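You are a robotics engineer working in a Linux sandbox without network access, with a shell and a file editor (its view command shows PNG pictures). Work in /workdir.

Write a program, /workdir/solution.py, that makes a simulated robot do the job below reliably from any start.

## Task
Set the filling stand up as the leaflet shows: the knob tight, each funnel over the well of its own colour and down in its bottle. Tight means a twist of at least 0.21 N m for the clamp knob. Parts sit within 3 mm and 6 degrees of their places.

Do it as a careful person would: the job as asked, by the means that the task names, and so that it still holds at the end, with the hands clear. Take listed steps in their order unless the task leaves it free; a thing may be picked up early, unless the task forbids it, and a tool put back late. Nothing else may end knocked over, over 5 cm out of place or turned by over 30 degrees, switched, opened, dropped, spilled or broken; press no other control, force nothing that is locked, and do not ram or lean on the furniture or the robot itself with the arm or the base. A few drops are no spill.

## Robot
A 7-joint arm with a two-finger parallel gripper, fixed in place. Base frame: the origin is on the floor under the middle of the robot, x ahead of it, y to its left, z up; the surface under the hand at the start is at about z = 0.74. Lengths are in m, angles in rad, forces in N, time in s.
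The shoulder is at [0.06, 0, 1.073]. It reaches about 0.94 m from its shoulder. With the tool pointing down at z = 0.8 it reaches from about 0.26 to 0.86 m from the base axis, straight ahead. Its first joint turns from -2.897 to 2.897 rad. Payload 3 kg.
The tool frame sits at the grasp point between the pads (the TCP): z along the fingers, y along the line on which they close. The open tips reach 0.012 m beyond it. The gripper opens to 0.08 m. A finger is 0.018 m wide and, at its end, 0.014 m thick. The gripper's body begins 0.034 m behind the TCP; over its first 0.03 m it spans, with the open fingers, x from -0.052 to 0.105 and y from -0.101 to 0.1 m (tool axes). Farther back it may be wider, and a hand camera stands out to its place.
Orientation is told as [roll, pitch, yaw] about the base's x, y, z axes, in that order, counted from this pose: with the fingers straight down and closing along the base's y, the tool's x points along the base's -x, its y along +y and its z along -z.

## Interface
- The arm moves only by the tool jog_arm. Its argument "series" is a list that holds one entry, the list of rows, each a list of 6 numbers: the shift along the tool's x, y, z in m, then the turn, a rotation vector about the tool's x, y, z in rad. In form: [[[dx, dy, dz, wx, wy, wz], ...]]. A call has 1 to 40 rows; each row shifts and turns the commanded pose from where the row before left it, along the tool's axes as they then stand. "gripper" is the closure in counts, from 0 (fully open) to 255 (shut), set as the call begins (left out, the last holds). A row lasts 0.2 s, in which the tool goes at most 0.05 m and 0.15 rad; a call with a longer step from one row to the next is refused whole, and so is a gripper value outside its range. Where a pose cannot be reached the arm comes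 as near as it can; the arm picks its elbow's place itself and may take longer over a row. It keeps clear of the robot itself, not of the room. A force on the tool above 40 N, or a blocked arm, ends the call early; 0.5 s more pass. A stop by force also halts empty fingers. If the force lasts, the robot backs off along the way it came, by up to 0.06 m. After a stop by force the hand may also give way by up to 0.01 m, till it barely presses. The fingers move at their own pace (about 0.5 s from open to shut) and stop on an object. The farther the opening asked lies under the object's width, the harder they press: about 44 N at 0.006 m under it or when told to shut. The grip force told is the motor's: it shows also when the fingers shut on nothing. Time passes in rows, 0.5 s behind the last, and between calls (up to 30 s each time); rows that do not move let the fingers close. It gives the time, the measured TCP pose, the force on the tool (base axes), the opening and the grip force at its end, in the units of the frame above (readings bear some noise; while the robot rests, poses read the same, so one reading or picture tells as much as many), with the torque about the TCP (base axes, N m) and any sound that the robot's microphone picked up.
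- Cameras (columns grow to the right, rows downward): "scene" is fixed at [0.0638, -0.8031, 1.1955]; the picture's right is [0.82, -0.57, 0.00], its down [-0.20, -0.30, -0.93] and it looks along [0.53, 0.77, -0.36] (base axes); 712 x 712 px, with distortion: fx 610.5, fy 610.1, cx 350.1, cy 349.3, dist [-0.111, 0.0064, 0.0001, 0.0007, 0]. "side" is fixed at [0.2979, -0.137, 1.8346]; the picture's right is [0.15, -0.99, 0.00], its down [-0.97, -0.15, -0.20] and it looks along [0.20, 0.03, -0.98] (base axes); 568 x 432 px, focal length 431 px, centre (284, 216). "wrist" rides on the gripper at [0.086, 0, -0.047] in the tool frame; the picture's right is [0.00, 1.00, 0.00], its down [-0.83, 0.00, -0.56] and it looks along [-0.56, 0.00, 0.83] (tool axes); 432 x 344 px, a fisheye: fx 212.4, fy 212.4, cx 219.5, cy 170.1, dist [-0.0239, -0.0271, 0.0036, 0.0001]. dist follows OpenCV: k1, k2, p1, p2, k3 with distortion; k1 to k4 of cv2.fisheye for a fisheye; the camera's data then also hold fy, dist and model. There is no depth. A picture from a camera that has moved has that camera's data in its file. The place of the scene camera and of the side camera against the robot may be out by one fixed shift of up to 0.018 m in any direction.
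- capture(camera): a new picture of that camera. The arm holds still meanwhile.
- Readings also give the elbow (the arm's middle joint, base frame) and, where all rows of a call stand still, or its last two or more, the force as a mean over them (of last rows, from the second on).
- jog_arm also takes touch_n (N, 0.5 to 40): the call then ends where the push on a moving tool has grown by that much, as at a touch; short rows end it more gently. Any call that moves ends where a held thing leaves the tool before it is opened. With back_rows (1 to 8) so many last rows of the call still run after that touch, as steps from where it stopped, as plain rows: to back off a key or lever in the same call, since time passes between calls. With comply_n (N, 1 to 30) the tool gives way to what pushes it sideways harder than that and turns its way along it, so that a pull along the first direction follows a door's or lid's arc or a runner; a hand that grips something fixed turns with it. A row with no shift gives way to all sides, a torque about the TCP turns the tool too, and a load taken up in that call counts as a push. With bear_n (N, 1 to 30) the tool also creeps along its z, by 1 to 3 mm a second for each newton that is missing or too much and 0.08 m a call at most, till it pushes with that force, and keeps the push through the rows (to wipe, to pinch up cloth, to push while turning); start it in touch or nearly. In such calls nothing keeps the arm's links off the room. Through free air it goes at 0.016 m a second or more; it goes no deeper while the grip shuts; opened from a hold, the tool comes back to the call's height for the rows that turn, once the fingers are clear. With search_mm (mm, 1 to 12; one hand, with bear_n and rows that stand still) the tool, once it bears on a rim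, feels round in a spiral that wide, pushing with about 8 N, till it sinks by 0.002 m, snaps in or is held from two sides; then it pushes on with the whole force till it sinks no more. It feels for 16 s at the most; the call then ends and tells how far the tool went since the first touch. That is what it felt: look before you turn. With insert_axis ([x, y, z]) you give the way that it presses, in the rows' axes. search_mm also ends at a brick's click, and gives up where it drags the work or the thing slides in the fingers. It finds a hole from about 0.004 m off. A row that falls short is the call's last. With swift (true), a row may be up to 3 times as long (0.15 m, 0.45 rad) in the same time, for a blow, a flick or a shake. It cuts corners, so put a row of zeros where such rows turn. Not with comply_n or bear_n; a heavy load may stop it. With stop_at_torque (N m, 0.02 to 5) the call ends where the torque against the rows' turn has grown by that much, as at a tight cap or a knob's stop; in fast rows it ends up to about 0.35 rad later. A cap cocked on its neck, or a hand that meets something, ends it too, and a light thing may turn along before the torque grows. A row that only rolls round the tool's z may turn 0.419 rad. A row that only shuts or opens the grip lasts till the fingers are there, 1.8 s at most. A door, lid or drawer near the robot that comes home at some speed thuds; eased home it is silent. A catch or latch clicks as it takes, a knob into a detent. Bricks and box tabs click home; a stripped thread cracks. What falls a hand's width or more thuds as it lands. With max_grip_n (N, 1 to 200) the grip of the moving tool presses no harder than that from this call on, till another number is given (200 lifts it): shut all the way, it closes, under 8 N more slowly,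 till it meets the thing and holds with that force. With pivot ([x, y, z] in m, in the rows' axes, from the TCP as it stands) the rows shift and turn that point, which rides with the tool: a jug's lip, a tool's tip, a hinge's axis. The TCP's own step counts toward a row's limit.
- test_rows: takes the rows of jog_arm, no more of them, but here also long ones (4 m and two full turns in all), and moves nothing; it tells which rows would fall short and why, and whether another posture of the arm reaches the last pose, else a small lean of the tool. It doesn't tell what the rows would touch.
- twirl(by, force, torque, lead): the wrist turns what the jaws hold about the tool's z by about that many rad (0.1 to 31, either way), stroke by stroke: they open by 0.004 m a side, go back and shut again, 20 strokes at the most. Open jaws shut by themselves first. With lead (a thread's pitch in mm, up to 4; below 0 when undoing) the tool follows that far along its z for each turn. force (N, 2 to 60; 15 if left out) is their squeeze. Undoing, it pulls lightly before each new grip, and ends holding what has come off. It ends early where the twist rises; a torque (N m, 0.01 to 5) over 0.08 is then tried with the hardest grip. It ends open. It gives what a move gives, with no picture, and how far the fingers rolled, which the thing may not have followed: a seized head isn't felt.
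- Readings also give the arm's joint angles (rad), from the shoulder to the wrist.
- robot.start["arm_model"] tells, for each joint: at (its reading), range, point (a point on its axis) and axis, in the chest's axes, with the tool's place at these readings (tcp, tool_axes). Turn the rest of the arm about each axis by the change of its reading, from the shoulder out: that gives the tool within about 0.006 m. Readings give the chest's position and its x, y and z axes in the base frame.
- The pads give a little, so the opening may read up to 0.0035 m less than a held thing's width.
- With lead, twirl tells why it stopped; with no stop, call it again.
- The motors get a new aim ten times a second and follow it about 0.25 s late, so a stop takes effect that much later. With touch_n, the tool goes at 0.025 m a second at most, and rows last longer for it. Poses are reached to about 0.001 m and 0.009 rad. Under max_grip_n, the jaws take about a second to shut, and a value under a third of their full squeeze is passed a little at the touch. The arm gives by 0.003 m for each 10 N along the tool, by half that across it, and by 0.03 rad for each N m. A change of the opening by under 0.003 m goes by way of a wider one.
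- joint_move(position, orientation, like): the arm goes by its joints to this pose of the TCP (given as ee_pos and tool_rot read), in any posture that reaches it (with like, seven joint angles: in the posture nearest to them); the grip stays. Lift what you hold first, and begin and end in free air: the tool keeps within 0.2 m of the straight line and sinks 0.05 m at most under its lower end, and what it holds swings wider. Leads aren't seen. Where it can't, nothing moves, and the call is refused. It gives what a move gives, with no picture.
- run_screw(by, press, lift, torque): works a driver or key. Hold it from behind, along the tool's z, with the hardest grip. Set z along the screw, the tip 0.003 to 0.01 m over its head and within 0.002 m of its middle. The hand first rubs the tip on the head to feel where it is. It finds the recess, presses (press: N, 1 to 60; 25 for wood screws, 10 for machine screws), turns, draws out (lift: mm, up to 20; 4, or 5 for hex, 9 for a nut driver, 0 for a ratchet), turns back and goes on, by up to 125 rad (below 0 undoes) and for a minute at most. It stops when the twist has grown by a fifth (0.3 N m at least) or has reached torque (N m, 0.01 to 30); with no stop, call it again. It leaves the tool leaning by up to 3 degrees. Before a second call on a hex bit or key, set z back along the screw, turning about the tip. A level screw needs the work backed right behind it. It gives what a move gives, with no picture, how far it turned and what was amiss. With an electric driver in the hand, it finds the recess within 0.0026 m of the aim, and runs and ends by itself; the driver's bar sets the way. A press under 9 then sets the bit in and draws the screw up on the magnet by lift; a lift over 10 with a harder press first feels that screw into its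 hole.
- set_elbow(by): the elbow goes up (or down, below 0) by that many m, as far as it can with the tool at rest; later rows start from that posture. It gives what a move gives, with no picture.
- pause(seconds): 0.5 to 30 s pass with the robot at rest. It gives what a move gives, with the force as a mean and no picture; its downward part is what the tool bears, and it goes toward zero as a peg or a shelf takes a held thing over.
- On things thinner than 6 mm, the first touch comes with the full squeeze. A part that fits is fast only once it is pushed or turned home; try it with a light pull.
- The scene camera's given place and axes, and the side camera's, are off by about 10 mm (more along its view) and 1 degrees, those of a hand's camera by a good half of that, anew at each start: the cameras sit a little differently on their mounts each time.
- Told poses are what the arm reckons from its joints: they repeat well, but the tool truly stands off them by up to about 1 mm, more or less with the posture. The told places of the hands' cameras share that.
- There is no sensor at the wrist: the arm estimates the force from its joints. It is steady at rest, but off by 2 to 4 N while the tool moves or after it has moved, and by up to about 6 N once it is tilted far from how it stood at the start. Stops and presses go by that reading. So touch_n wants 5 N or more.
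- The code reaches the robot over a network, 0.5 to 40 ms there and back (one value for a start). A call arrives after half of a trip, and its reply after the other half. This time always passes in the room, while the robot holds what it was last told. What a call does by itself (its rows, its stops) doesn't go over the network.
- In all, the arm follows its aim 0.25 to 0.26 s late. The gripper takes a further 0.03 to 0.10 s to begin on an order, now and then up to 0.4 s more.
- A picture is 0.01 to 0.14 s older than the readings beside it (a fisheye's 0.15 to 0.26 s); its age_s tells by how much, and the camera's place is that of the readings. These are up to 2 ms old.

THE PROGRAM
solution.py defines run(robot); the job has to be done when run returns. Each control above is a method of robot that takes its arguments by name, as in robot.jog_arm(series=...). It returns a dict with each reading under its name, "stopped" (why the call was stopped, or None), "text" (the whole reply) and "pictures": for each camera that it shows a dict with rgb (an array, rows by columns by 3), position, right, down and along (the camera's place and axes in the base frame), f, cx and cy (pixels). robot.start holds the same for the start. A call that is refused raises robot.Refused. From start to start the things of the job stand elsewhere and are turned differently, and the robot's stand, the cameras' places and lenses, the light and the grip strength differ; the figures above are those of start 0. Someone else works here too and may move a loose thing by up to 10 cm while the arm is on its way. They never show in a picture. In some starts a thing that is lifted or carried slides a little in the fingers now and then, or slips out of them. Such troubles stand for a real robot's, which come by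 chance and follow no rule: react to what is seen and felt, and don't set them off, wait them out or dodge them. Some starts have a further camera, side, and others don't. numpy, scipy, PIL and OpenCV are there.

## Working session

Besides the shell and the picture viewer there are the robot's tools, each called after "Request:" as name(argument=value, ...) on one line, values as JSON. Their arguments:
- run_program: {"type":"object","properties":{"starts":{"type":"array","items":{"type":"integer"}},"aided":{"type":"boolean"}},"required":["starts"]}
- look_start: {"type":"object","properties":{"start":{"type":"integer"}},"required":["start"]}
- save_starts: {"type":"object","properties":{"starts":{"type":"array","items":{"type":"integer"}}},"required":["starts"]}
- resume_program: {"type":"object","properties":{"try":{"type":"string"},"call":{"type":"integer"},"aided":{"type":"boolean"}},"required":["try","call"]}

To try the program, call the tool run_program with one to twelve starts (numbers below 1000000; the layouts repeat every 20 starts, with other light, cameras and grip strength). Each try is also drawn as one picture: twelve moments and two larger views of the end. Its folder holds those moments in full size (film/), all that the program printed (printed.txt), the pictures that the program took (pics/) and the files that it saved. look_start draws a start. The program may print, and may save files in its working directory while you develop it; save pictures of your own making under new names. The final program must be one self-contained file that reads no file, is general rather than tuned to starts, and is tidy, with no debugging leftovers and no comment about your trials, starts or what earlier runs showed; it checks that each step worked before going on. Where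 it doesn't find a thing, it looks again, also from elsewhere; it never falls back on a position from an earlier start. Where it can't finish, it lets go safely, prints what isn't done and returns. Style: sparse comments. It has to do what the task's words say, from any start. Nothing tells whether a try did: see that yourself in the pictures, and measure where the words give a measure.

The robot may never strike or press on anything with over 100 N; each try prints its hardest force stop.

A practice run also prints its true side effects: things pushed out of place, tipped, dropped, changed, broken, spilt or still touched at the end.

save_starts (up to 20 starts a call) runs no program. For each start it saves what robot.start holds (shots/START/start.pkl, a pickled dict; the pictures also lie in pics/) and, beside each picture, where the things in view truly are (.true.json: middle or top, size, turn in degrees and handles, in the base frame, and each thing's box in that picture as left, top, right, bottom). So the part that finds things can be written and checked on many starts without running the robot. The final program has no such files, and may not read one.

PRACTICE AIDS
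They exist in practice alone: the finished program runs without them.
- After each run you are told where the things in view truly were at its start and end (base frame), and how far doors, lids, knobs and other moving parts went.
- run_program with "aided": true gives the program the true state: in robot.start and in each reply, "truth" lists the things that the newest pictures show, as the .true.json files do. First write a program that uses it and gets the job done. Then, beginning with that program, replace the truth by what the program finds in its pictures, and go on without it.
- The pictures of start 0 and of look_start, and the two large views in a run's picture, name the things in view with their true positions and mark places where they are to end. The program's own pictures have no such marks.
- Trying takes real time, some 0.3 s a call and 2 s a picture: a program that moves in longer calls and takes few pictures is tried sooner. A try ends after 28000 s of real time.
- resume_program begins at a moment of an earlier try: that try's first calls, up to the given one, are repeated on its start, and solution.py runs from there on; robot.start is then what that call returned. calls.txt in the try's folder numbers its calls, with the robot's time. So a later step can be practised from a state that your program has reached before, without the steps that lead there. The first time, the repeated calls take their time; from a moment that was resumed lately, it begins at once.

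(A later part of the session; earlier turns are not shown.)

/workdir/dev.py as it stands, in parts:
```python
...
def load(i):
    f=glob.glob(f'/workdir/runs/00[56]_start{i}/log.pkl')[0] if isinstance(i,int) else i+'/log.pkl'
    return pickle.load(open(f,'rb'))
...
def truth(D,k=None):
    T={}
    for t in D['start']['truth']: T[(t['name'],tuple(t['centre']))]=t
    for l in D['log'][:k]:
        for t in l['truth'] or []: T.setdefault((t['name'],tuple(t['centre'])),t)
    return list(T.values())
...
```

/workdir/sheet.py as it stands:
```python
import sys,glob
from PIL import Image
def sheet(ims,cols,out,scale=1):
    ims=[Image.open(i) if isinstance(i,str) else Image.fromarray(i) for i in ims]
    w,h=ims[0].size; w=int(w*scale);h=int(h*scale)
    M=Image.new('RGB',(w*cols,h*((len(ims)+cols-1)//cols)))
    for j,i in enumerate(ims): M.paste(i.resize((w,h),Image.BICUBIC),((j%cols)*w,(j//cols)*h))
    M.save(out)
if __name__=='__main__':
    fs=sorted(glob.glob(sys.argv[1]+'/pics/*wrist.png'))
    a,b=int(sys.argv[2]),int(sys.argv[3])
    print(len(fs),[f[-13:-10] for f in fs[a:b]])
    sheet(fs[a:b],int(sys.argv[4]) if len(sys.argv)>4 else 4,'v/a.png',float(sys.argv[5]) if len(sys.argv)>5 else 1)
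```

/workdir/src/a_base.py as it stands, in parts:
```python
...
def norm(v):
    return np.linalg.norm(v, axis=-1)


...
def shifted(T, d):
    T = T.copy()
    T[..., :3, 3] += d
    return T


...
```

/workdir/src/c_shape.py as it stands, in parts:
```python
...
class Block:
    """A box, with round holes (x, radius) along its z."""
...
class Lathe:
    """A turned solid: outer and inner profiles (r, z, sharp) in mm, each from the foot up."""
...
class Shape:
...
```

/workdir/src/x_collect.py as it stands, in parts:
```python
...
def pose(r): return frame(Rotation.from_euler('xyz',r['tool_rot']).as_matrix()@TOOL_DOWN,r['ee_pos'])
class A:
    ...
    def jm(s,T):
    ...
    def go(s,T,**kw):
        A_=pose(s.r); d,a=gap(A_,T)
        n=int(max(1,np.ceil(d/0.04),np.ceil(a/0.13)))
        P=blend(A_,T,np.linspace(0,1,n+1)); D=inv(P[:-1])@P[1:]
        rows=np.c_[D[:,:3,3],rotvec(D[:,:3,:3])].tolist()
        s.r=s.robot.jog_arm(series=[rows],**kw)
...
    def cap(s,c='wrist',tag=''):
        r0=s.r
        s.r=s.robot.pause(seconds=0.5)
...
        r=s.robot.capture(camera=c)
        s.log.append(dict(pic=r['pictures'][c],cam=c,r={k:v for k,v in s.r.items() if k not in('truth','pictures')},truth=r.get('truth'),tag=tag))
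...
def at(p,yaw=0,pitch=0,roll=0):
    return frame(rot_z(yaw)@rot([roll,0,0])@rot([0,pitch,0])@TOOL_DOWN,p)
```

```bash
cd /workdir && cat src/e_fit.py src/x_collect.py dev.py t2.py
```

```text
def sample(image, uv, mode=cv2.INTER_LINEAR):
    flat = np.asarray(uv, np.float32).reshape(-1, 2)
    n = len(flat)
    maps = np.resize(flat, (n // 1024 + 1, 1024, 2)) if n else np.zeros((1, 1, 2), np.float32)
    out = cv2.remap(image, maps, None, mode, borderMode=cv2.BORDER_CONSTANT)
    return out.reshape((-1,) + image.shape[2:])[:n].reshape(uv.shape[:-1] + image.shape[2:])


def blur(image, sigma):
    return cv2.GaussianBlur(image, (0, 0), sigma)


class Picture(View):
    """A view made ready for finding edges; `hand` is the gripper as it stood."""

    def __init__(self, pic, mount=None, hand=None):
        super().__init__(pic, mount)
        self.hand, self.fields = hand, {}
        self.log = blur(np.log(self.rgb.astype(np.float32) + 25), 0.6)
        y, x = np.mgrid[:self.h, :self.w]
        lit = (x > 2) & (y > 2) & (x < self.w - 3) & (y < self.h - 3)
        if self.fisheye:
            lit &= np.hypot(x - self.c[0], y - self.c[1]) < self.f[0] - 4
        self.lit = lit.astype(np.uint8)
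        gx, gy = (cv2.Sobel(self.log, cv2.CV_32F, 1 - k, k, scale=1 / 8) for k in (0, 1))
        self.energy = (gx * gx + gy * gy).mean(2)
        self.tensor = np.dstack([(gx * gx - gy * gy).mean(2), (2 * gx * gy).mean(2)])
        self.grain = float(np.sqrt(np.median(self.energy[lit])))

    def field(self, sigma):
        """Edge direction as a doubled-angle vector, near unit length on a clear edge."""
        if sigma not in self.fields:
            flow = blur(self.tensor, 0.7) / (blur(self.energy, 0.7) + (2 * self.grain + 0.006) ** 2)[..., None]
            flow *= self.lit[..., None]
            self.fields[sigma] = blur(flow, sigma) if sigma else flow
        return self.fields[sigma]

    def sees(self, P, others=()):
        seen = sample(self.lit, self.project(P), cv2.INTER_NEAREST) > 0
        for body, slack in [(self.hand, 0.002)] * (self.hand is not None) + [(b, 0.001) for b in others]:
            k = np.flatnonzero(seen)
            if len(k):
                seen[k] = ~body.hides(self.eye, P[k], slack)
        return seen

    def outline(self, body, others=()):
        P, D = body.shape.edges(apply(inv(body.pose), self.eye[None])[0])
        P, D = apply(body.pose, P), D @ body.pose[:3, :3].T
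        keep = self.sees(P, others) & (norm(np.cross(D, unit(P - self.eye))) > 0.3)
        return P[keep], D[keep]

    def across(self, P, D):
        uv = self.project(P)
        t = unit(self.project(P + 0.0003 * D) - uv)
        return uv, t[..., ::-1] * [-1, 1]

    def response(self, P, D, sigma=0):
        uv, n = self.across(P, D)
        f = sample(self.field(sigma), uv)
        return f[..., 0] * (n[..., 0] ** 2 - n[..., 1] ** 2) + f[..., 1] * 2 * n[..., 0] * n[..., 1]

    def nearest_edge(self, uv, n, spread, thin):
        s = np.arange(-8, 8.01, 0.5)
        along = n[:, None, None, ::-1] * [-1, 1] * np.array([-1.2, 0, 1.2])[:, None]
        line = sample(self.log, uv[:, None, None] + s[:, None, None] * n[:, None, None] + along, cv2.INTER_CUBIC)
        g = (np.gradient(line.mean(2), 0.5, axis=1) ** 2).mean(2)
        g = np.sqrt(ndimage.gaussian_filter1d(g, 2.0 if thin else 0.6, axis=1))
        a, b, c = g[:, :-2], g[:, 1:-1], g[:, 2:]
        strength = b * b / (b * b + (2 * self.grain + 0.01) ** 2) * ((b > a) & (b >= c))
        at = s[1:-1] + 0.25 * (a - c) / np.minimum(a - 2 * b + c, -1e-9) * (strength > 0)
        k = np.argmax(strength * b ** 0.3 * np.exp(-0.5 * (at / spread) ** 2), 1)
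        rows = np.arange(len(uv))
        return at[rows, k], strength[rows, k]


def nudge(pose, pivot, twist):
    """The pose turned about `pivot` and shifted, by twists (shift, rotation vector) in the base axes."""
    R = rot(twist[..., 3:])
    return frame(R, pivot - R @ pivot + twist[..., :3]) @ pose


def freedom(shift, turn=(0, 0, 0), axes=np.eye(3)):
    """The twists by which a pose is uncertain, one row for each way."""
    rows = [np.r_[s * a, 0, 0, 0] for s, a in zip(shift, axes.T) if s]
    return np.array(rows + [np.r_[0, 0, 0, t * a] for t, a in zip(turn, axes.T) if t])


def support(body, views, others=()):
    """How well the pictures bear the body's outline out, from about 0 to 1."""
    total, count = 0.0, 0.0
    for v in views:
        P, D = v.outline(body, others)
        if len(P):
            weight = 1 / norm(body.middle - v.eye) ** 2
            total, count = total + weight * v.response(P, D).sum(), count + weight * len(P)
    return total / count if count else 0.0


def search(body, views, ways, others=(), tries=400, rounds=5, points=260):
    """Random search, narrowing round by round, for the pose whose outline lies on edges."""
    rng = np.random.default_rng(0)
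    mean, cov, pivot = np.zeros(len(ways)), np.eye(len(ways)), body.middle
    best = body
    for turn in range(rounds):
        x = rng.multivariate_normal(mean, cov, tries * (2 if turn == 0 else 1))
        x[0] = mean
        moves = nudge(np.eye(4), pivot, x @ ways)
        back = moves @ body.pose @ inv(best.pose)
        curves = [(v,) + v.outline(best, others) for v in views]
        stride = max(1, sum(len(c[1]) for c in curves) // points)
        score = -0.003 * (x * x).sum(1)
        total = max(1, sum(len(c[1][::stride]) for c in curves))
        spread = np.sqrt(np.diag(cov)) @ np.abs(ways)
        for v, P, D in curves:
            if len(P):
                pixels = (spread[:3].max() + 0.5 * spread[3:].max() * body.shape.reach) * v.f[0] / norm(pivot - v.eye)
                sigma = 2.0 if pixels > 7 else 1.0 if pixels > 2.5 else 0
                r = v.response(apply(back, P[::stride]), D[::stride] @ np.swapaxes(back[:, :3, :3], 1, 2), sigma)
                score += r.sum(1) / total
        order = np.argsort(-score)[:tries // 16]
        mean = x[order[0]] if turn < 2 else x[order[:8]].mean(0)
        d = x[order] - mean
        cov = 0.7 * d.T @ d / len(d) + 0.08 * cov
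        best = body.at(nudge(body.pose, pivot, mean @ ways))
    return best


def refine(body, views, ways, others=(), spreads=(2.5, 1.8, 1.2, 1.0, 0.8)):
    """Pulls the outline onto the nearest edges."""
    x, start, pivot = np.zeros(len(ways)), body.pose, body.middle
    for spread in spreads:
        H, g = np.eye(len(ways)) * 2.0, -2.0 * x
        for v in views:
            P, D = v.outline(body, others)
            if len(P) < 5:
                continue
            uv, n = v.across(P, D)
            off, strength = v.nearest_edge(uv, n, spread, body.shape.clear)
            flow = ways[:, None, :3] + np.cross(ways[:, None, 3:], P - body.middle)
            J = ((v.project(P + 0.01 * flow) - uv) * n).sum(-1).T / 0.01
            w = strength / (1 + (off / (0.7 * spread)) ** 2) ** 2
            H, g = H + J.T @ (w[:, None] * J), g + J.T @ (w * off)
        x = x + 1.2 * np.linalg.solve(H, g)
        body = body.at(nudge(start, pivot, x @ ways))
    body.score = support(body, views, others)
    return body


def fit(body, views, ways, others=(), **effort):
    return refine(search(body, views, ways, others, **effort), views, ways, others)

import pickle, time
def pose(r): return frame(Rotation.from_euler('xyz',r['tool_rot']).as_matrix()@TOOL_DOWN,r['ee_pos'])
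class A:
    def __init__(s,robot):
        s.robot=robot; s.r=robot.start; s.log=[]; s.K=Kinematics(robot.start)
    @property
    def q(s): return np.array(s.r['joint angles'])
    def jm(s,T):
        az=np.arctan2(T[1,3],T[0,3]-0.06)
        seeds=np.array([s.q,[az,0.2,0,2,0,1,0]])
        q,ok=s.K.ik(np.array([T,T]),seeds,margin=0.1)
        if not ok.any(): print('no ik',T[:3,3]); return False
        q=q[1] if ok[1] else q[0]
        t=time.time(); t0=s.r['t']; q0=s.q
        try:
            s.r=s.robot.joint_move(position=T[:3,3].tolist(),orientation=Rotation.from_matrix(T[:3,:3]@TOOL_DOWN).as_euler('xyz').tolist(),like=q.tolist())
        except s.robot.Refused as e:
            print('refused',e); return False
        if 0: print('jm real %.1f sim %.1f maxdq %.2f'%(time.time()-t,s.r['t']-t0,np.abs(q-q0).max()),(s.q-q).round(3),np.round(gap(T,pose(s.r)),4),s.r['stopped'])
        return True
    def go(s,T,**kw):
        A_=pose(s.r); d,a=gap(A_,T)
        n=int(max(1,np.ceil(d/0.04),np.ceil(a/0.13)))
        P=blend(A_,T,np.linspace(0,1,n+1)); D=inv(P[:-1])@P[1:]
        rows=np.c_[D[:,:3,3],rotvec(D[:,:3,:3])].tolist()
        s.r=s.robot.jog_arm(series=[rows],**kw)
        if s.r['stopped']: print('jog',n,np.round(gap(T,pose(s.r)),4),s.r['stopped'],s.r['wrist_force'])
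    def cap(s,c='wrist',tag=''):
        r0=s.r
        s.r=s.robot.pause(seconds=0.5)
        if 0: print('  settle',np.round(gap(pose(r0),pose(s.r)),4))
        r=s.robot.capture(camera=c)
        s.log.append(dict(pic=r['pictures'][c],cam=c,r={k:v for k,v in s.r.items() if k not in('truth','pictures')},truth=r.get('truth'),tag=tag))
def hand(az,r,z,pitch=0,yaw=0,roll=0):
    return frame(rot_z(az)@rot([roll,0,0])@rot([0,pitch,0])@rot_z(yaw)@TOOL_DOWN,[0.06+r*np.cos(az),r*np.sin(az),z])
def at(p,yaw=0,pitch=0,roll=0):
    return frame(rot_z(yaw)@rot([roll,0,0])@rot([0,pitch,0])@TOOL_DOWN,p)
import pickle,glob,time,sys,os,json
for f in sorted(glob.glob('/workdir/src/[a-w]_*.py')): exec(compile(open(f).read(),f,'exec'))
from sheet import sheet
np.set_printoptions(precision=4,suppress=True,linewidth=200)
def load(i):
    f=glob.glob(f'/workdir/runs/00[56]_start{i}/log.pkl')[0] if isinstance(i,int) else i+'/log.pkl'
    return pickle.load(open(f,'rb'))
def tpose(r): return frame(Rotation.from_euler('xyz',r['tool_rot']).as_matrix()@TOOL_DOWN,r['ee_pos'])
def truth(D,k=None):
    T={}
    for t in D['start']['truth']: T[(t['name'],tuple(t['centre']))]=t
    for l in D['log'][:k]:
        for t in l['truth'] or []: T.setdefault((t['name'],tuple(t['centre'])),t)
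    return list(T.values())
M0=frame(rot([-0.0028,0.0047,-0.0078]),[-0.0062,-0.00423,-0.01358])
def rect(v,o,ex,ey,xr,yr,res=0.00025,grid=0.01):
    xs=np.arange(xr[0],xr[1],res); ys=np.arange(yr[1],yr[0],-res)
    P=np.array(o)+xs[None,:,None]*np.array(ex)+ys[:,None,None]*np.array(ey)
    uv=v.project(P).astype(np.float32)
    im=cv2.remap(v.rgb,uv[...,0],uv[...,1],cv2.INTER_CUBIC)
    if grid:
        for gx in np.arange(np.ceil(xr[0]/grid-1e-6),xr[1]/grid):
            for gy in np.arange(np.ceil(yr[0]/grid-1e-6),yr[1]/grid):
                c=(int(round((gx*grid-xr[0])/res)),int(round((yr[1]-gy*grid)/res)))
                cv2.drawMarker(im,c,(255,0,255) if gx==0 or gy==0 else (0,255,255),cv2.MARKER_CROSS,5,1)
    return im
def save(im,f='v/a.png'): cv2.imwrite(f,im[...,::-1])
def pics(L,M):
    return [Picture(l['pic'],M,Body('hand',hand_shape(l['r']['gripper_width']),tpose(l['r']))) for l in L]
def overlay(v,bodies,z=3,crop=None,others=(),pad=12):
    im=cv2.resize(v.rgb,None,fx=z,fy=z,interpolation=cv2.INTER_CUBIC); U=[]
    for b in bodies:
        P,D=v.outline(b,[o for o in others if o is not b]); uv=(v.project(P)+0.5)*z-0.5; U.append(uv)
        for u in uv: cv2.circle(im,(int(round(u[0]*4)),int(round(u[1]*4))),4 if z>2 else 1,(255,0,255),-1,cv2.LINE_AA,2)
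    if crop:
        U=np.concatenate(U)
        if not len(U): return np.zeros((crop,crop,3),np.uint8)
        c=(U.min(0)+U.max(0))/2; s=(U.max(0)-U.min(0)).max()+pad*z
        A=np.array([[crop/s,0,crop/2-c[0]*crop/s],[0,crop/s,crop/2-c[1]*crop/s]])
        im=cv2.warpAffine(cv2.resize(v.rgb,None,fx=z,fy=z,interpolation=cv2.INTER_CUBIC),A,(crop,crop),flags=cv2.INTER_LINEAR)
        for u in U@A[:,:2].T+A[:,2]: cv2.circle(im,(int(round(u[0]*4)),int(round(u[1]*4))),4,(255,0,255),-1,cv2.LINE_AA,2)
    return im
def yawof(T): return np.degrees(np.arctan2(T[1,0],T[0,0]))
def geofit(build,p0,cases,iters=8,name=''):
    """cases: list of (pose, views, ways, others); fits geometry with poses"""
    keys=list(p0); p=np.array([p0[k] for k in keys],float); poses=[c[0] for c in cases]
    def raw(sh,eye):
        cs=[]
        for part,I in zip(sh.parts,sh.inverse):
            P,D=part.edges(apply(I,eye[None])[0]); cs.append((apply(part.pose,P),D@part.pose[:3,:3].T))
        return join(cs)
    for it in range(iters):
        sp=max(0.9,2.2-0.3*it)
        sh=build(**dict(zip(keys,p))); shs=[build(**dict(zip(keys,p+0.002*np.eye(len(p))[k]))) for k in range(len(p))]
        N=len(p)+sum(len(c[2]) for c in cases); H=np.eye(N)*0.5; g=np.zeros(N); o=len(p)
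        for ci,(T0,views,ways,others) in enumerate(cases):
            T=poses[ci]; b=Body('',sh,T)
            for v in views:
                eye=apply(inv(T),v.eye[None])[0]; P,D=raw(sh,eye); W=apply(T,P); D=D@T[:3,:3].T
                k=~sh.hides(eye,P)&v.sees(W,others)&(norm(np.cross(D,unit(W-v.eye)))>0.3)
                R=[raw(s,eye)[0] for s in shs]
                if k.sum()<5 or any(len(r)!=len(P) for r in R): continue
                W,D=W[k],D[k]; uv,n=v.across(W,D); off,st=v.nearest_edge(uv,n,sp,sh.clear)
                J=np.zeros((len(W),N))
                for j,r in enumerate(R): J[:,j]=((v.project(apply(T,r[k]))-uv)*n).sum(-1)/0.002
                flow=ways[:,None,:3]+np.cross(ways[:,None,3:],W-b.middle)
                J[:,o:o+len(ways)]=((v.project(W+0.01*flow)-uv)*n).sum(-1).T/0.01
                w=st/(1+(off/(0.7*sp))**2)**2; H+=J.T@(w[:,None]*J); g+=J.T@(w*off)
            o+=len(ways)
        x=np.linalg.solve(H,g)*1.3; p+=x[:len(p)]; o=len(p)
        for ci,c in enumerate(cases):
            poses[ci]=nudge(poses[ci],Body('',sh,poses[ci]).middle,x[o:o+len(c[2])]@c[2]); o+=len(c[2])
    sd=np.sqrt(np.diag(np.linalg.inv(H)))[:len(p)]*0.4
    print(name,' '.join('%s=%.2f(%.2f)'%t for t in zip(keys,p,sd)))
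    for T,c in list(zip(poses,cases))[:6]: print('   ',(T[:3,3]-c[0][:3,3])*1000,round(yawof(T)-yawof(c[0]),2))
    return build(**dict(zip(keys,p))),poses
def mountfit(cases,M,iters=6,intr=False):
    """cases: [body, views, ways]"""
    allv={id(v):v for c in cases for v in c[1]}.values()
    for it in range(iters):
        sp=max(0.9,3-0.5*it); nm=10 if intr else 6
        N=nm+sum(len(c[2]) for c in cases); H=np.eye(N)*0.5; g=np.zeros(N); o=nm; rs=[]
        for c in cases:
            b,views,ways=c
            for v in views:
                W,D=v.outline(b)
                if len(W)<5: continue
                uv,n=v.across(W,D); off,st=v.nearest_edge(uv,n,sp,b.shape.clear); J=np.zeros((len(W),N))
                for j in range(6):
                    d=np.eye(6)[j]*(0.001 if j<3 else 0.005)*0.01
                    v.remount(M@frame(rot(d[3:]),d[:3])); J[:,j]=((v.project(W)-uv)*n).sum(-1)/0.01
                v.remount(M)
                if intr:
                    e=uv-v.c; J[:,6]=(e*n).sum(-1)*0.005; J[:,7:9]=n; J[:,9]=(e*n).sum(-1)*(norm(e)/212)**2*0.005
                flow=ways[:,None,:3]+np.cross(ways[:,None,3:],W-b.middle)
                J[:,o:o+len(ways)]=((v.project(W+0.01*flow)-uv)*n).sum(-1).T/0.01
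                w=st/(1+(off/(0.7*sp))**2)**2; H+=J.T@(w[:,None]*J); g+=J.T@(w*off); rs.append(np.abs(off[st>0.7]))
            o+=len(ways)
        x=np.linalg.solve(H,g)*1.3; o=nm
        M=M@frame(rot(x[3:6]*0.005),x[:3]*0.001)
        for v in allv:
            v.remount(M)
            if intr: v.f=v.f*(1+0.005*x[6]); v.c=v.c+x[7:9]; v.k[0]+=0.005*x[9]
        for c in cases:
            c[0]=c[0].at(nudge(c[0].pose,c[0].middle,x[o:o+len(c[2])]@c[2])); o+=len(c[2])
    print('mount',M[:3,3]*1000,rotvec(M[:3,:3]),'res',np.median(np.concatenate(rs)),(v.f,v.c,v.k) if intr else '')
    return M
from dev import *
from scipy.optimize import least_squares
def feats(v):
    g=cv2.cvtColor(v.rgb,cv2.COLOR_RGB2GRAY); g=cv2.resize(g,None,fx=2,fy=2,interpolation=cv2.INTER_CUBIC)
    m=np.zeros_like(g); m[:440]=255; m[440:560,340:560]=255
    yy,xx=np.mgrid[:g.shape[0],:g.shape[1]]; m[np.hypot(xx-439,yy-340)>420]=0
    k,d=cv2.SIFT_create(2000,contrastThreshold=0.012,enable_precise_upscale=True).detectAndCompute(g,m)
    return (np.array([p.pt for p in k])+0.5)/2-0.5,d
def cal(V,off=0,intr=False):
    F=[feats(v) for v in V]; M=[]
    for i in range(len(V)):
        for j in range(i):
            if norm(V[i].eye-V[j].eye)<0.05: continue
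            ms=cv2.BFMatcher().knnMatch(F[i][1],F[j][1],k=2)
            ms=[(a.queryIdx,a.trainIdx) for a,b in ms if a.distance<0.75*b.distance]
            if len(ms)<5: continue
            a,b=np.array(ms).T
            a,b=F[i][0][a],F[j][0][b]
            ok=norm(V[i].on_level(a,0.75)-V[j].on_level(b,0.75))<0.25
            da,db=V[i].rays(a),V[j].rays(b); t=unit(V[j].eye-V[i].eye)
            na,nb=np.cross(t,da),np.cross(t,db)
            ok&=np.abs(212*np.sum(na*db,-1)/np.sqrt(norm(na)**2+norm(nb)**2))<7
            if ok.sum()>4: M.append((i,j,a[ok],b[ok]))
    f0=V[0].f.copy(); c0=V[0].c.copy()
    def res(x):
        m=frame(rot(x[:3]),x[3:6]); out=[]
        for v in V:
            v.remount(m)
            if intr: v.f=f0*(1+x[6]); v.c=c0+212*x[7:9]
        for i,j,a,b in M:
            da,db=V[i].rays(a+off),V[j].rays(b+off); t=unit(V[j].eye-V[i].eye)
            na,nb=np.cross(t,da),np.cross(t,db)
            out.append(212*np.sum(na*db,-1)/np.sqrt(norm(na)**2+norm(nb)**2))
        return np.concatenate(out)
    x=np.zeros(9 if intr else 6)
    for s in (2,0.5): x=least_squares(res,x,loss='cauchy',f_scale=s,x_scale=0.01).x
    r=res(x); return x,len(r),np.median(np.abs(r)),np.mean(np.abs(r)<1)
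if __name__=='__main__':
    D=load('runs/007_start0'); L=[l for l in D['log'] if l['cam']=='wrist' and l['tag'] in('S','bridge','bottle_pre','funnel_pre')]+[l for l in load(0)['log'] if l['cam']=='wrist']
    print(cal([View(l['pic']) for l in L]))
    print(cal([View(l['pic']) for l in L],intr=True))
    L=D['log']
    sheet([L[i]['pic']['rgb'] for i in (0,1,6,10,17,19,24,31,38,45,51,52)],4,'v/a.png',1.1)
```

View /workdir/start0/pics/000_scene.png

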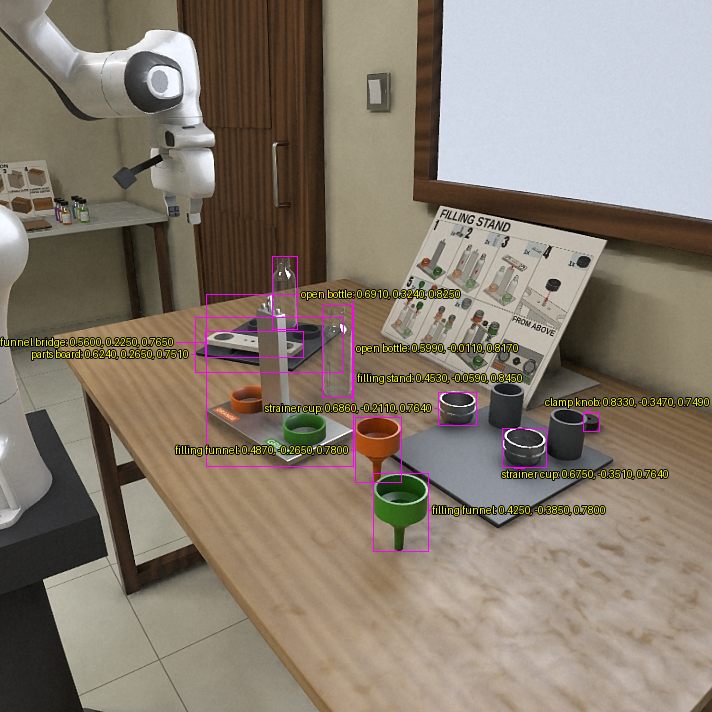

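```bash
cd /workdir && cat run1.py run2.py sheet.py; cat > t4.py <<'E'
from dev import *
D=load(1)
L=[l for l in D['log'] if l['cam']=='wrist']
sheet([l['pic']['rgb'] for l in L][:12],4,'v/a.png',1.0)
for t in truth(D): print(t)
E
python3 t4.py
```

```text
def run(robot):
    a=A(robot)
    st=[t for t in robot.start['truth'] if t['name']=='filling stand'][0]
    c=np.array(st['centre']); az=np.arctan2(c[1],c[0]-0.06)
    for d in (-44,-22,0,22,44):
        if a.jm(hand(az+np.radians(d),0.48,1.10,0.25)): a.cap(tag='A')
    for d,y in ((40,0.0),(20,0.0),(0,0.0),(-20,0.0),(-40,0.0)):
        if a.jm(hand(az+np.radians(d),0.69,1.07,0.2,y)): a.cap(tag='B')
    for y in (-1.5,0,1.5):
        if a.jm(at([c[0],c[1],1.02],az+y,0.0)): a.cap(tag='S')
    a.cap('scene')
    pickle.dump(dict(start=robot.start,log=a.log),open('log.pkl','wb'))
def run(robot):
    a=A(robot)
    c=np.array([0.453,-0.059]); y0=np.radians(8)
    for yaw,pitch,z,off in ((0,0,0.975,0),(1.57,0,0.975,0),(-1.57,0,0.975,0),(0.7,0.5,1.0,0.03),(-0.7,0.5,1.0,0.03),(0,-0.35,0.99,-0.02),(0,0.6,1.0,0.04),(2.4,0.3,1.0,0),(-2.2,0.3,1.0,0)):
        p=c+off*np.array([np.cos(y0+yaw),np.sin(y0+yaw)])
        if a.jm(at([p[0],p[1],z+0.05],y0+yaw,pitch)):
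            a.go(at([p[0],p[1],z],y0+yaw,pitch)); a.cap(tag='S'); a.go(at([p[0],p[1],z+0.05],y0+yaw,pitch))
    a.jm(at([0.5,0.2,1.05],0.55))
    for yaw,pitch,p in ((0.55,0.5,[0.58,0.235,0.85]),(0.55,0,[0.56,0.225,0.80]),(0.55,-0.3,[0.50,0.19,0.82]),(2.1,0,[0.52,0.2,0.84])):
        a.go(at(p,yaw,pitch)); a.cap(tag='bridge')
    a.go(at([0.5,0.2,1.05],0.55))
    S=[0.25,-0.53,1.07]
    def show(tag,yaws):
        for y in yaws:
            a.jm(at(S,y)); a.cap('scene',tag)
        a.cap(tag=tag)
    show('hand',(-0.6,0.97,-2.17))
    for g in (128,255,0):
        a.go(pose(a.r),gripper=g); a.cap(tag='fingers'); print(g,a.r['gripper_width'],a.r['finger_force']); a.cap('scene','fingers')
    for tag,p,yaw,pitch in (('bottle',[0.599,-0.011,0.884],0,0),('funnel',[0.487,-0.265,0.81],-0.5,0),('cup',[0.686,-0.211,0.779],0.3,0),('bridge',[0.56,0.225,0.768],np.radians(32-90),0),('knob',[0.833,-0.347,0.754],-0.3,-0.35)):
        if tag=='bottle': yaw=1.3
        T=at(p,yaw,pitch)
        a.jm(at([0.6*np.cos(np.arctan2(p[1],p[0])),0.6*np.sin(np.arctan2(p[1],p[0])),1.14],yaw,pitch))
        a.go(shifted(T,[0,0,0.1])); a.go(T); a.cap(tag=tag+'_pre'); f0=a.r['wrist_force']
        a.go(T,gripper=255,max_grip_n=25); a.cap(tag=tag+'_grip'); print(tag,a.r['text'])
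        a.go(shifted(T,[0,0,0.1])); a.cap(tag=tag+'_lift'); print(f0,a.r['wrist_force'],a.r['gripper_width'])
        H=at([0.6*np.cos(np.arctan2(p[1],p[0])),0.6*np.sin(np.arctan2(p[1],p[0])),1.18],yaw,pitch)
        a.go(H)
        S=[0.25,-0.53,1.14 if tag=='bottle' else 1.09]
        for y,pt in ((-0.6,0),(0.97,0),(0.97,-0.6)):
            a.jm(at(S,y,pt)); a.cap('scene',tag)
        a.cap(tag=tag+'_held')
        a.jm(H); a.go(shifted(T,[0,0,0.1])); a.go(shifted(T,[0,0,0.01])); a.go(shifted(T,[0,0,-0.005]),touch_n=6); print(a.r['text'])
        a.go(pose(a.r),gripper=0); a.go(shifted(T,[0,0,0.1])); a.go(H)
    pickle.dump(dict(start=robot.start,log=a.log),open('log.pkl','wb'))
import sys,glob
from PIL import Image
def sheet(ims,cols,out,scale=1):
    ims=[Image.open(i) if isinstance(i,str) else Image.fromarray(i) for i in ims]
    w,h=ims[0].size; w=int(w*scale);h=int(h*scale)
    M=Image.new('RGB',(w*cols,h*((len(ims)+cols-1)//cols)))
    for j,i in enumerate(ims): M.paste(i.resize((w,h),Image.BICUBIC),((j%cols)*w,(j//cols)*h))
    M.save(out)
if __name__=='__main__':
    fs=sorted(glob.glob(sys.argv[1]+'/pics/*wrist.png'))
    a,b=int(sys.argv[2]),int(sys.argv[3])
    print(len(fs),[f[-13:-10] for f in fs[a:b]])
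    sheet(fs[a:b],int(sys.argv[4]) if len(sys.argv)>4 else 4,'v/a.png',float(sys.argv[5]) if len(sys.argv)>5 else 1)
{'name': 'filling stand', 'centre': [0.705, -0.074, 0.845], 'size': [0.21, 0.124, 0.211], 'yaw': -98.0, 'tilt': 0, 'foot_top_z': [0.74, 0.951]}
{'name': 'funnel bridge', 'centre': [0.566, 0.21, 0.765], 'size': [0.196, 0.052, 0.01], 'yaw': -98.0, 'tilt': 0, 'foot_top_z': [0.76, 0.77]}
{'name': 'open bottle', 'centre': [0.854, 0.289, 0.764], 'size': [0.05, 0.048, 0.154], 'yaw': 84.0, 'tilt': 90, 'foot_top_z': [0.73, 0.797]}
{'name': 'filling funnel', 'centre': [0.82, -0.391, 0.762], 'size': [0.055, 0.058, 0.08], 'yaw': 71.0, 'tilt': 71, 'foot_top_z': [0.712, 0.812]}
{'name': 'strainer cup', 'centre': [0.488, -0.15, 0.756], 'size': [0.056, 0.056, 0.033], 'yaw': 66.0, 'tilt': 0, 'foot_top_z': [0.74, 0.773]}
{'name': 'open bottle', 'centre': [0.57, -0.001, 0.817], 'size': [0.05, 0.048, 0.154], 'yaw': 150.0, 'tilt': 0, 'foot_top_z': [0.74, 0.894]}
{'name': 'filling funnel', 'centre': [0.466, -0.313, 0.78], 'size': [0.055, 0.058, 0.08], 'yaw': 58.0, 'tilt': 0, 'foot_top_z': [0.74, 0.82]}
{'name': 'strainer cup', 'centre': [0.562, -0.384, 0.764], 'size': [0.056, 0.056, 0.033], 'yaw': 83.0, 'tilt': 0, 'foot_top_z': [0.748, 0.781]}
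{'name': 'clamp knob', 'centre': [0.614, -0.504, 0.749], 'size': [0.03, 0.03, 0.018], 'yaw': 83.0, 'tilt': 0, 'foot_top_z': [0.74, 0.758]}
{'name': 'parts board', 'centre': [0.64, 0.199, 0.751], 'size': [0.22, 0.24, 0.022], 'yaw': -98.0, 'tilt': 0, 'foot_top_z': [0.74, 0.762]}
{'name': 'parts board', 'centre': [0.659, -0.354, 0.772], 'size': [0.22, 0.24, 0.064], 'yaw': -86.0, 'tilt': 0, 'foot_top_z': [0.74, 0.804]}
{'name': 'leaflet', 'centre': [0.917, -0.057, 0.873], 'size': [0.42, 0.193, 0.265], 'yaw': -92.0, 'tilt': 0, 'foot_top_z': [0.74, 1.005]}
```

View /workdir/v/a.png

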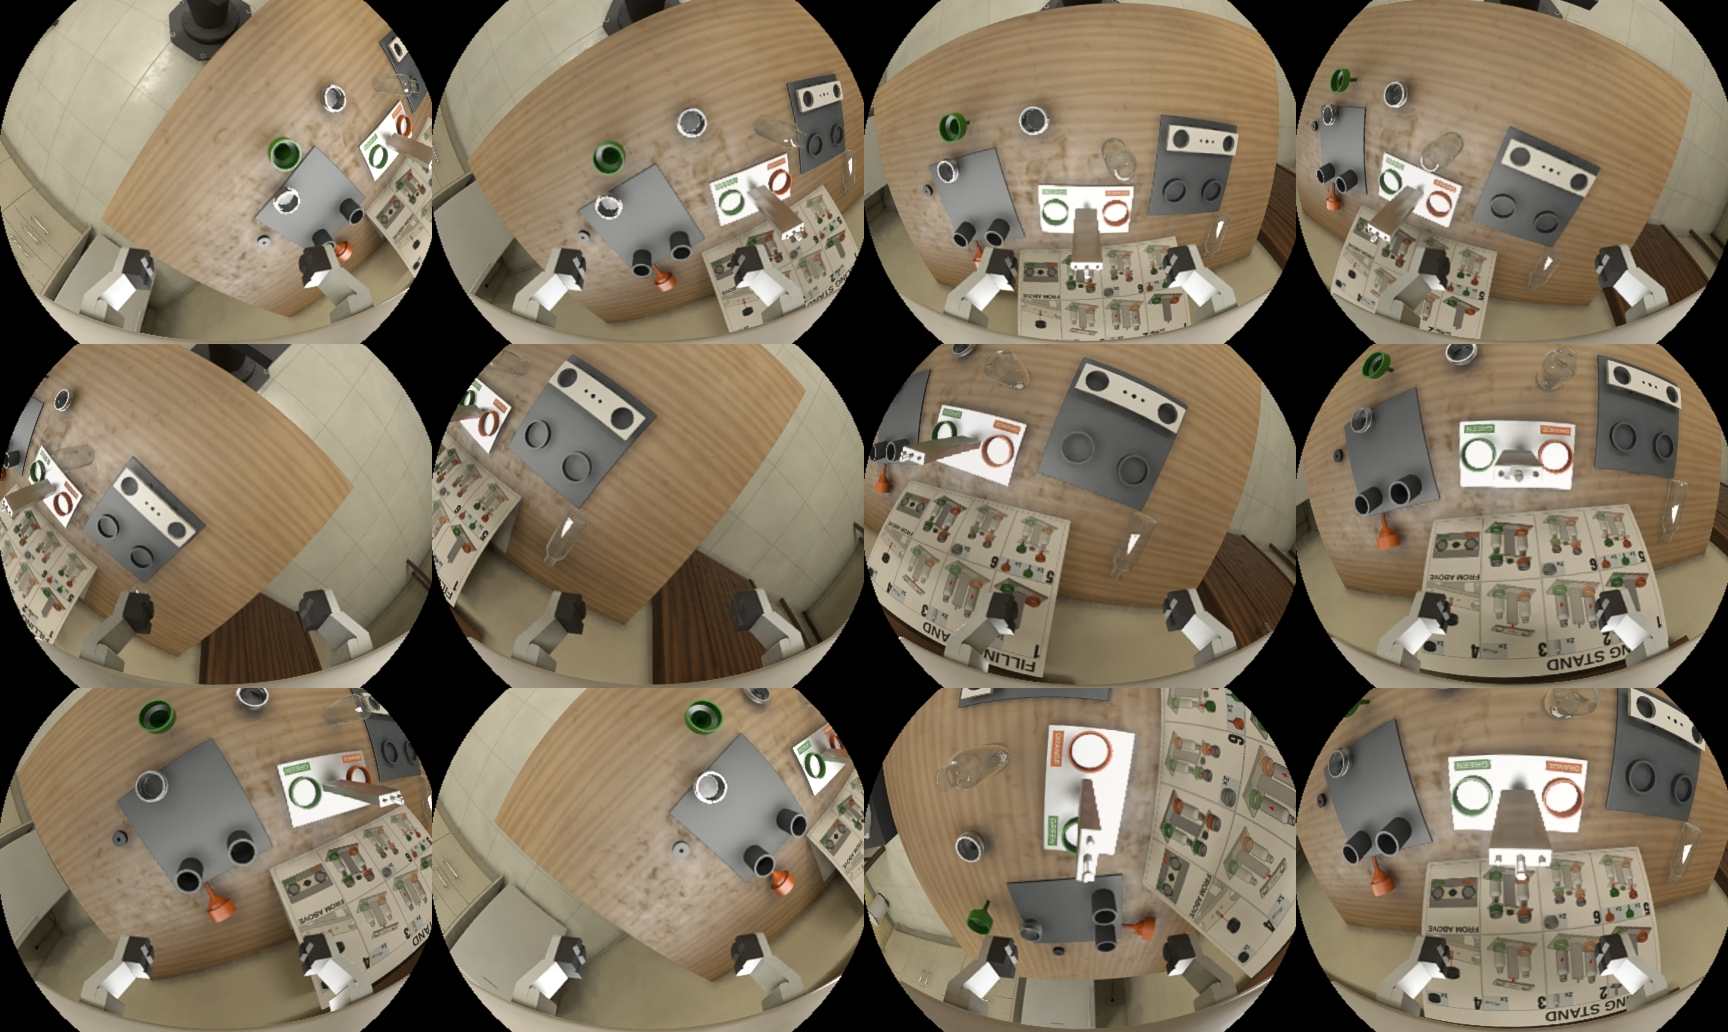

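```bash
cd /workdir && cat > src/d_models.py <<'E'


def tube(inner, outer, foot, top, x, y=0.0):
    return Lathe([(outer, foot, 1), (outer, top, 1)], [(inner, foot, 1), (inner, top, 1)], (x, y, 0))


def peg(radius, foot, top, x):
    return Lathe([(radius, foot, 0), (radius, top, 1)], at=(x, 0, 0), step=0.002)


def hand_shape(opening):
    parts = [Block((0.042, 0.206, 0.08), (0, 0, -0.074))]
    for s in (-1, 1):
        parts += [Block((0.018, 0.014, 0.021), (0, s * (opening / 2 + 0.007), 0.0015)),
                  Block((0.021, 0.022, 0.03), (0, s * (opening / 2 + 0.016), -0.02))]
    return Shape(*parts)


WELL_X, PLATE, POST, STUD, BOARD = 0.068, 0.012, 0.186, 0.211, 0.008
STAND = Shape(Block((0.21, 0.124, PLATE), (0, 0, PLATE / 2)),
              Block((0.049, 0.0155, POST - PLATE), (0, 0, (POST + PLATE) / 2), step=0.003),
              tube(26.2, 30.2, 12, 30, -WELL_X), tube(26.2, 30.2, 12, 30, WELL_X),
              peg(3.6, 186, 211, 0), peg(2.6, 186, 197, -0.017), peg(2.6, 186, 197, 0.017))
BRIDGE = Shape(Block((0.196, 0.052, 0.01), (0, 0, 0.005),
                     holes=[(-WELL_X, 0.02), (WELL_X, 0.02), (0, 0.004), (-0.017, 0.003), (0.017, 0.003)]))
BOTTLE = Shape(Lathe([(21.7, 0, 1), (24.5, 5, 0), (24.5, 108.5, 0), (18.9, 121.3, 0), (12.9, 128, 0), (12.9, 154, 1)]),
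               clear=True)
FUNNEL = Shape(Lathe([(4.8, 0, 1), (5.5, 28.5, 0), (18.6, 44.4, 0), (18.6, 50.5, 0), (29, 50.5, 1), (29, 80, 1)],
                     [(3, 0, 0), (4, 31, 0), (15, 46, 0), (15, 54.7, 1), (26, 54.7, 1), (26, 80, 1)]))
CUP = Shape(Lathe([(18, 0, 0), (24.8, 6, 0), (24.8, 19, 0), (29.3, 19, 0), (29.3, 20.5, 1), (27.3, 20.5, 0), (27.3, 33, 1)],
                  [(0, 0, 0), (0, 3, 0), (22, 3, 0), (23.7, 33, 1)]))
KNOB = Shape(Lathe([(15, 0, 1), (15, 18, 1)], [(3, 0, 0), (3, 18, 1)], step=0.002))
RING_BOARD = Shape(Block((0.22, 0.24, BOARD), (0, 0, BOARD / 2), step=0.008),
                   tube(27.6, 31, 8, 22, -0.0543, 0.049), tube(27.6, 31, 8, 22, 0.0543, 0.049),
                   Block((0.008, 0.06, 0.012), (-0.036, -0.075, 0.014)),
                   Block((0.008, 0.06, 0.012), (0.036, -0.075, 0.014)))
TUBE_BOARD = Shape(Block((0.22, 0.24, BOARD), (0, 0, BOARD / 2), step=0.008),
                   tube(20.2, 24.3, 8, 64, -0.055, 0.0795), tube(20.2, 24.3, 8, 64, 0.055, 0.0795))
E
cat > t4.py <<'E'
from dev import *
short={'filling stand':'ST','funnel bridge':'BR','open bottle':'bo','filling funnel':'fu','strainer cup':'cu','clamp knob':'kn','parts board':'B','leaflet':'L'}
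for i in range(20):
    D=load(i); T=truth(D,5); s=''
    for t in sorted(T,key=lambda t:list(short).index(t['name'])):
        if t['name']=='parts board': continue
        c=t['centre']; s+=' %s(%.2f,%d%s%s)'%(short[t['name']],np.hypot(c[0]-0.06,c[1]),np.degrees(np.arctan2(c[1],c[0]-0.06)),',t%d'%t['tilt'] if t['tilt'] else '',',y%d'%t['yaw'] if t['name'] in('filling stand','leaflet','funnel bridge') else '')
    print(i,s)
E
python3 t4.py; ls start0/pics shots/0 shots/0/pics; python3 -c "
import pickle
s=pickle.load(open('shots/0/start.pkl','rb'))
print({k:v for k,v in s.items() if k not in('pictures','text')})"
```

```text
0  ST(0.40,-8,y-82) BR(0.55,24,y-58) bo(0.71,27) bo(0.54,-1) fu(0.50,-31) fu(0.53,-46) cu(0.66,-18) cu(0.71,-29) kn(0.85,-24)
1  ST(0.65,-6,y-98) BR(0.55,22,y-98) bo(0.84,20,t90) bo(0.51,0) fu(0.85,-27,t71) fu(0.51,-37) cu(0.45,-19) cu(0.63,-37) kn(0.75,-42)
2  ST(0.73,46,y-7) BR(0.69,67,y-45) bo(0.80,77) bo(0.87,63) fu(0.84,17,t75) fu(0.76,28) cu(0.52,32) cu(0.65,10) kn(0.52,45)
3  ST(0.61,65,y137) BR(0.78,85,y-45) bo(0.79,77) bo(0.49,85) fu(0.58,32) fu(0.83,40) cu(0.72,59) cu(0.49,40) kn(0.71,41)
4  ST(0.53,-17,y159) BR(0.54,12,y-90) bo(0.42,22) bo(0.68,10) fu(0.88,-41) fu(0.69,-33) cu(0.54,-48) cu(0.75,-42) kn(0.69,-12)
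5  ST(0.48,-1,y-15) BR(0.57,26,y-98) bo(0.67,5) bo(0.81,22) fu(0.87,-27) fu(0.60,-24) cu(0.77,-42) cu(0.44,-22) kn(0.66,-36)
6  ST(0.50,-23,y-89) BR(0.53,7,y-90) bo(0.65,-16) bo(0.37,3) fu(0.80,-38) fu(0.76,-28) cu(0.67,-30,t12) cu(0.68,-50) kn(0.45,-42)
7  ST(0.47,38,y41) BR(0.63,64,y-45) bo(0.84,73,t90) bo(0.52,55) fu(0.60,10) fu(0.59,23) cu(0.80,32) cu(0.70,44) kn(0.70,23)
8  ST(0.38,1,y-101) BR(0.61,30,y-86) bo(0.88,24,t90) bo(0.70,22) fu(0.56,-21) fu(0.55,11) cu(0.53,1) cu(0.64,-30) kn(0.64,-23)
9  ST(0.64,20,y-81) BR(0.76,48,y-94) bo(0.72,30,t82) bo(0.57,37) fu(0.61,-6) fu(0.77,-3) cu(0.78,-12) cu(0.54,-10) kn(0.52,27)
10  ST(0.65,41,y-124) BR(0.65,68,y-45) bo(0.77,79) bo(0.71,52) fu(0.76,19) fu(0.58,12) cu(0.65,21) cu(0.69,5) kn(0.42,21)
11  ST(0.54,-9,y171) BR(0.50,15,y-82) bo(0.59,24) bo(0.68,-5,t89) fu(0.83,-39) fu(0.52,-25) cu(0.71,-30) cu(0.67,-54) kn(0.71,-7)
12  ST(0.54,-7,y85) BR(0.54,30,y-111) bo(0.76,13,t90) bo(0.40,4) fu(0.89,-22) fu(0.65,-27) cu(0.51,-39) cu(0.69,-45) kn(0.43,-14)
13  ST(0.56,0,y-7) BR(0.57,22,y-90) bo(0.86,20,t90) bo(0.46,29) fu(0.86,-22) fu(0.75,-38) cu(0.54,-39) cu(0.46,-31) kn(0.68,-15)
14  ST(0.62,25,y-36) BR(0.81,39,y-90) bo(0.75,47) bo(0.83,25) fu(0.85,0) fu(0.77,9,t75) cu(0.80,-8,t21) cu(0.64,-2) kn(0.69,-12)
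15  ST(0.61,-9,y-95) BR(0.53,18,y-96) bo(0.79,13) bo(0.73,29,t90) fu(0.89,-36) fu(0.73,-46) cu(0.48,-27) cu(0.65,-31) kn(0.63,-23,t9)
16  ST(0.46,39,y41) BR(0.61,69,y-55) bo(0.88,61,t90) bo(0.66,47) fu(0.80,10) fu(0.77,48) cu(0.66,36) cu(0.72,5) kn(0.77,35)
17  ST(0.44,-1,y-5) BR(0.53,25,y-76) bo(0.80,22,t90) bo(0.72,6,t90) fu(0.59,-43) fu(0.74,-33) cu(0.54,-25) cu(0.69,-40,t13) kn(0.56,-15)
18  ST(0.53,1,y106) BR(0.59,27,y-90) bo(0.52,32) bo(0.67,-6) fu(0.62,-16) fu(0.86,-21) cu(0.52,-16,t19) cu(0.40,-25) kn(0.60,-23) L(0.84,-1,y-92)
19  ST(0.66,43,y50) BR(0.60,65,y-33) bo(0.78,71) bo(0.76,33) fu(0.89,22,t73) fu(0.65,12) cu(0.74,8,t18) cu(0.54,19) kn(0.49,44)
shots/0:
pics
start.pkl

shots/0/pics:
000_scene.json
000_scene.png
000_scene.true.json
000_side.json
000_side.png
000_side.true.json
000_wrist.json
000_wrist.png
000_wrist.true.json

start0/pics:
000_scene.json
000_scene.png
000_side.json
000_side.png
000_wrist.json
000_wrist.png
{'stopped': None, 't': 0.0, 'ee_pos': [0.4372, 0.211, 1.037], 'tool_rot': [0.0, -0.002, 0.003], 'wrist_force': [0.0, 0.0, 0.0], 'torque': [0.0, 0.0, 0.0], 'gripper_width': 0.0801, 'finger_force': 0.1, 'joint angles': [0.485, -0.307, 0.024, 2.496, 0.009, 0.951, 0.501], 'elbow': [0.0439, -0.006, 1.3991], 'chest position': [0.0003, 0.0001, 1.073], 'chest axes': [[1.0, 0.0004, 0.0], [-0.0004, 1.0, 0.0], [0.0, 0.0, 1.0]], 'arm_model': {'at': [0.48538, -0.30665, 0.02409, 2.49617, 0.00838, 0.95086, 0.50126], 'range': [[-2.86234, 2.86234], [-1.72788, 1.72788], [-2.86234, 2.86234], [0.10472, 3.03687], [-2.86234, 2.86234], [-0.57596, 3.12414], [-3.64774, 2.07694]], 'point': [[0.06, 0.0, 0.0], [0.06, 0.0, 0.0], [-0.0244, -0.0445, 0.3013], [0.0442, -0.0061, 0.3262], [0.3598, 0.1685, 0.1706], [0.3598, 0.1685, 0.1706], [0.4371, 0.211, 0.0638]], 'axis':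 [[0.0, 0.0, 1.0], [-0.4666, 0.8845, 0.0], [-0.267, -0.1409, 0.9533], [-0.4867, 0.8735, -0.0073], [0.7136, 0.3928, -0.58], [-0.4825, 0.8759, -0.0005], [0.0013, 0.0002, -1.0]], 'slides': [False, False, False, False, False, False, False], 'tcp': [0.4372, 0.211, -0.0362], 'tool_axes': [[-1.0, -0.0023, -0.0013], [-0.0023, 1.0, 0.0002], [0.0013, 0.0002, -1.0]]}}
```

```bash
cd /workdir && cat > run3.py <<'E'
def run(robot):
    a=A(robot)
    def find(name,near=None):
        L=[t for t in a.log[-1]['truth'] if t['name']==name] if a.log else [t for t in robot.start['truth'] if t['name']==name]
        if near is not None: L.sort(key=lambda t:norm(np.array(t['centre'][:2])-near[:2]))
        return np.array(L[0]['centre']),np.radians(L[0]['yaw'])
    def still(n,**kw):
        a.r=robot.jog_arm(series=[[[0]*6]*n],**kw)
    def say(tag): print(tag,'%.1f'%a.r['t'],a.r['ee_pos'],a.r['tool_rot'],a.r['wrist_force'],a.r['gripper_width'],a.r['finger_force'],a.r['stopped'],a.r.get('sound'))
    b,by=find('funnel bridge'); s,sy=find('filling stand')
    print(b,by,s,sy)
    a.jm(at([b[0],b[1],1.05],by)); a.go(at([b[0],b[1],0.85],by)); a.cap(tag='bridge')
    b,by=find('funnel bridge')
    a.go(at([b[0],b[1],0.766],by)); a.cap(tag='bridge_pre'); still(1,gripper=255,max_grip_n=30); say('grip'); a.cap(tag='bridge_grip'); say('grip')
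    a.go(at([b[0],b[1],1.0],by)); a.cap(tag='bridge_held')
    a.go(at([s[0],s[1],1.0],sy)); a.cap(tag='bridge_over'); s,sy=find('filling stand')
    for dx,dy,dyaw in ((0,0,0),(1,0,0),(-1,0,0),(0,1,0),(0,-1,0),(2,0,0),(-2,0,0),(0,2,0),(0,-2,0),(0,0,2),(0,0,-2),(0,0,4)):
        p=s[:2]+np.array([dx,dy])/1000; y=sy+np.radians(dyaw)
        a.go(at([*p,0.965],y)); a.go(at([*p,0.925],y),touch_n=6); say((dx,dy,dyaw))
        a.go(shifted(pose(a.r),[0,0,0.968-a.r['ee_pos'][2]]))
    a.cap(tag='bridge_over'); print([t for t in a.log[-1]['truth'] if t['name'] in('filling stand','funnel bridge')])
    p=s[:2]+[0.002,0.001]
    a.go(at([*p,0.965],sy)); a.go(at([*p,0.925],sy),touch_n=6); say('touch')
    for k in range(3):
        if a.r['ee_pos'][2]<0.934: break
        still(3,bear_n=8,search_mm=4); print(a.r['text']); a.cap(tag='bridge_search')
    still(1,gripper=0); a.go(shifted(pose(a.r),[0,0,0.08])); a.cap(tag='bridge_on'); print([t for t in a.log[-1]['truth'] if t['name'] in('filling stand','funnel bridge')])
    k,_=find('clamp knob')
    a.go(at([k[0],k[1],1.02],-0.7)); a.go(at([k[0],k[1],0.85],-0.7)); a.cap(tag='knob'); k,_=find('clamp knob')
    a.go(at([k[0],k[1],0.755],-0.7)); a.cap(tag='knob_pre'); still(1,gripper=255,max_grip_n=30); say('grip'); a.cap(tag='knob_grip')
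    a.go(at([k[0],k[1],1.0],-0.7)); a.cap(tag='knob_held'); a.go(at([s[0],s[1],1.0],-0.7)); a.cap(tag='knob_over'); s,sy=find('filling stand')
    for dx,dy in ((0,0),(1,0),(-1,0),(0,1),(0,-1),(2,0),(0,2),(3,0),(0,0)):
        p=s[:2]+np.array([dx,dy])/1000
        a.go(shifted(pose(a.r),[0,0,0.975-a.r['ee_pos'][2]]))
        a.go(at([*p,0.975],-0.7)); a.go(at([*p,0.945],-0.7),touch_n=6); say((dx,dy))
    a.cap(tag='knob_on')
    for k in range(4):
        a.r=robot.twirl(by=6.3,force=15,torque=0.3,lead=1.25); print(a.r['text']); a.cap(tag='knob_tw'); print([t for t in a.log[-1]['truth'] if t['name'] in('filling stand','clamp knob')])
    a.go(shifted(pose(a.r),[0,0,0.08])); a.cap(tag='end')
    pickle.dump(dict(start=robot.start,log=a.log),open('log.pkl','wb'))
E
cat src/a_base.py src/x_collect.py run3.py > solution.py
```

```text
(no output)
```

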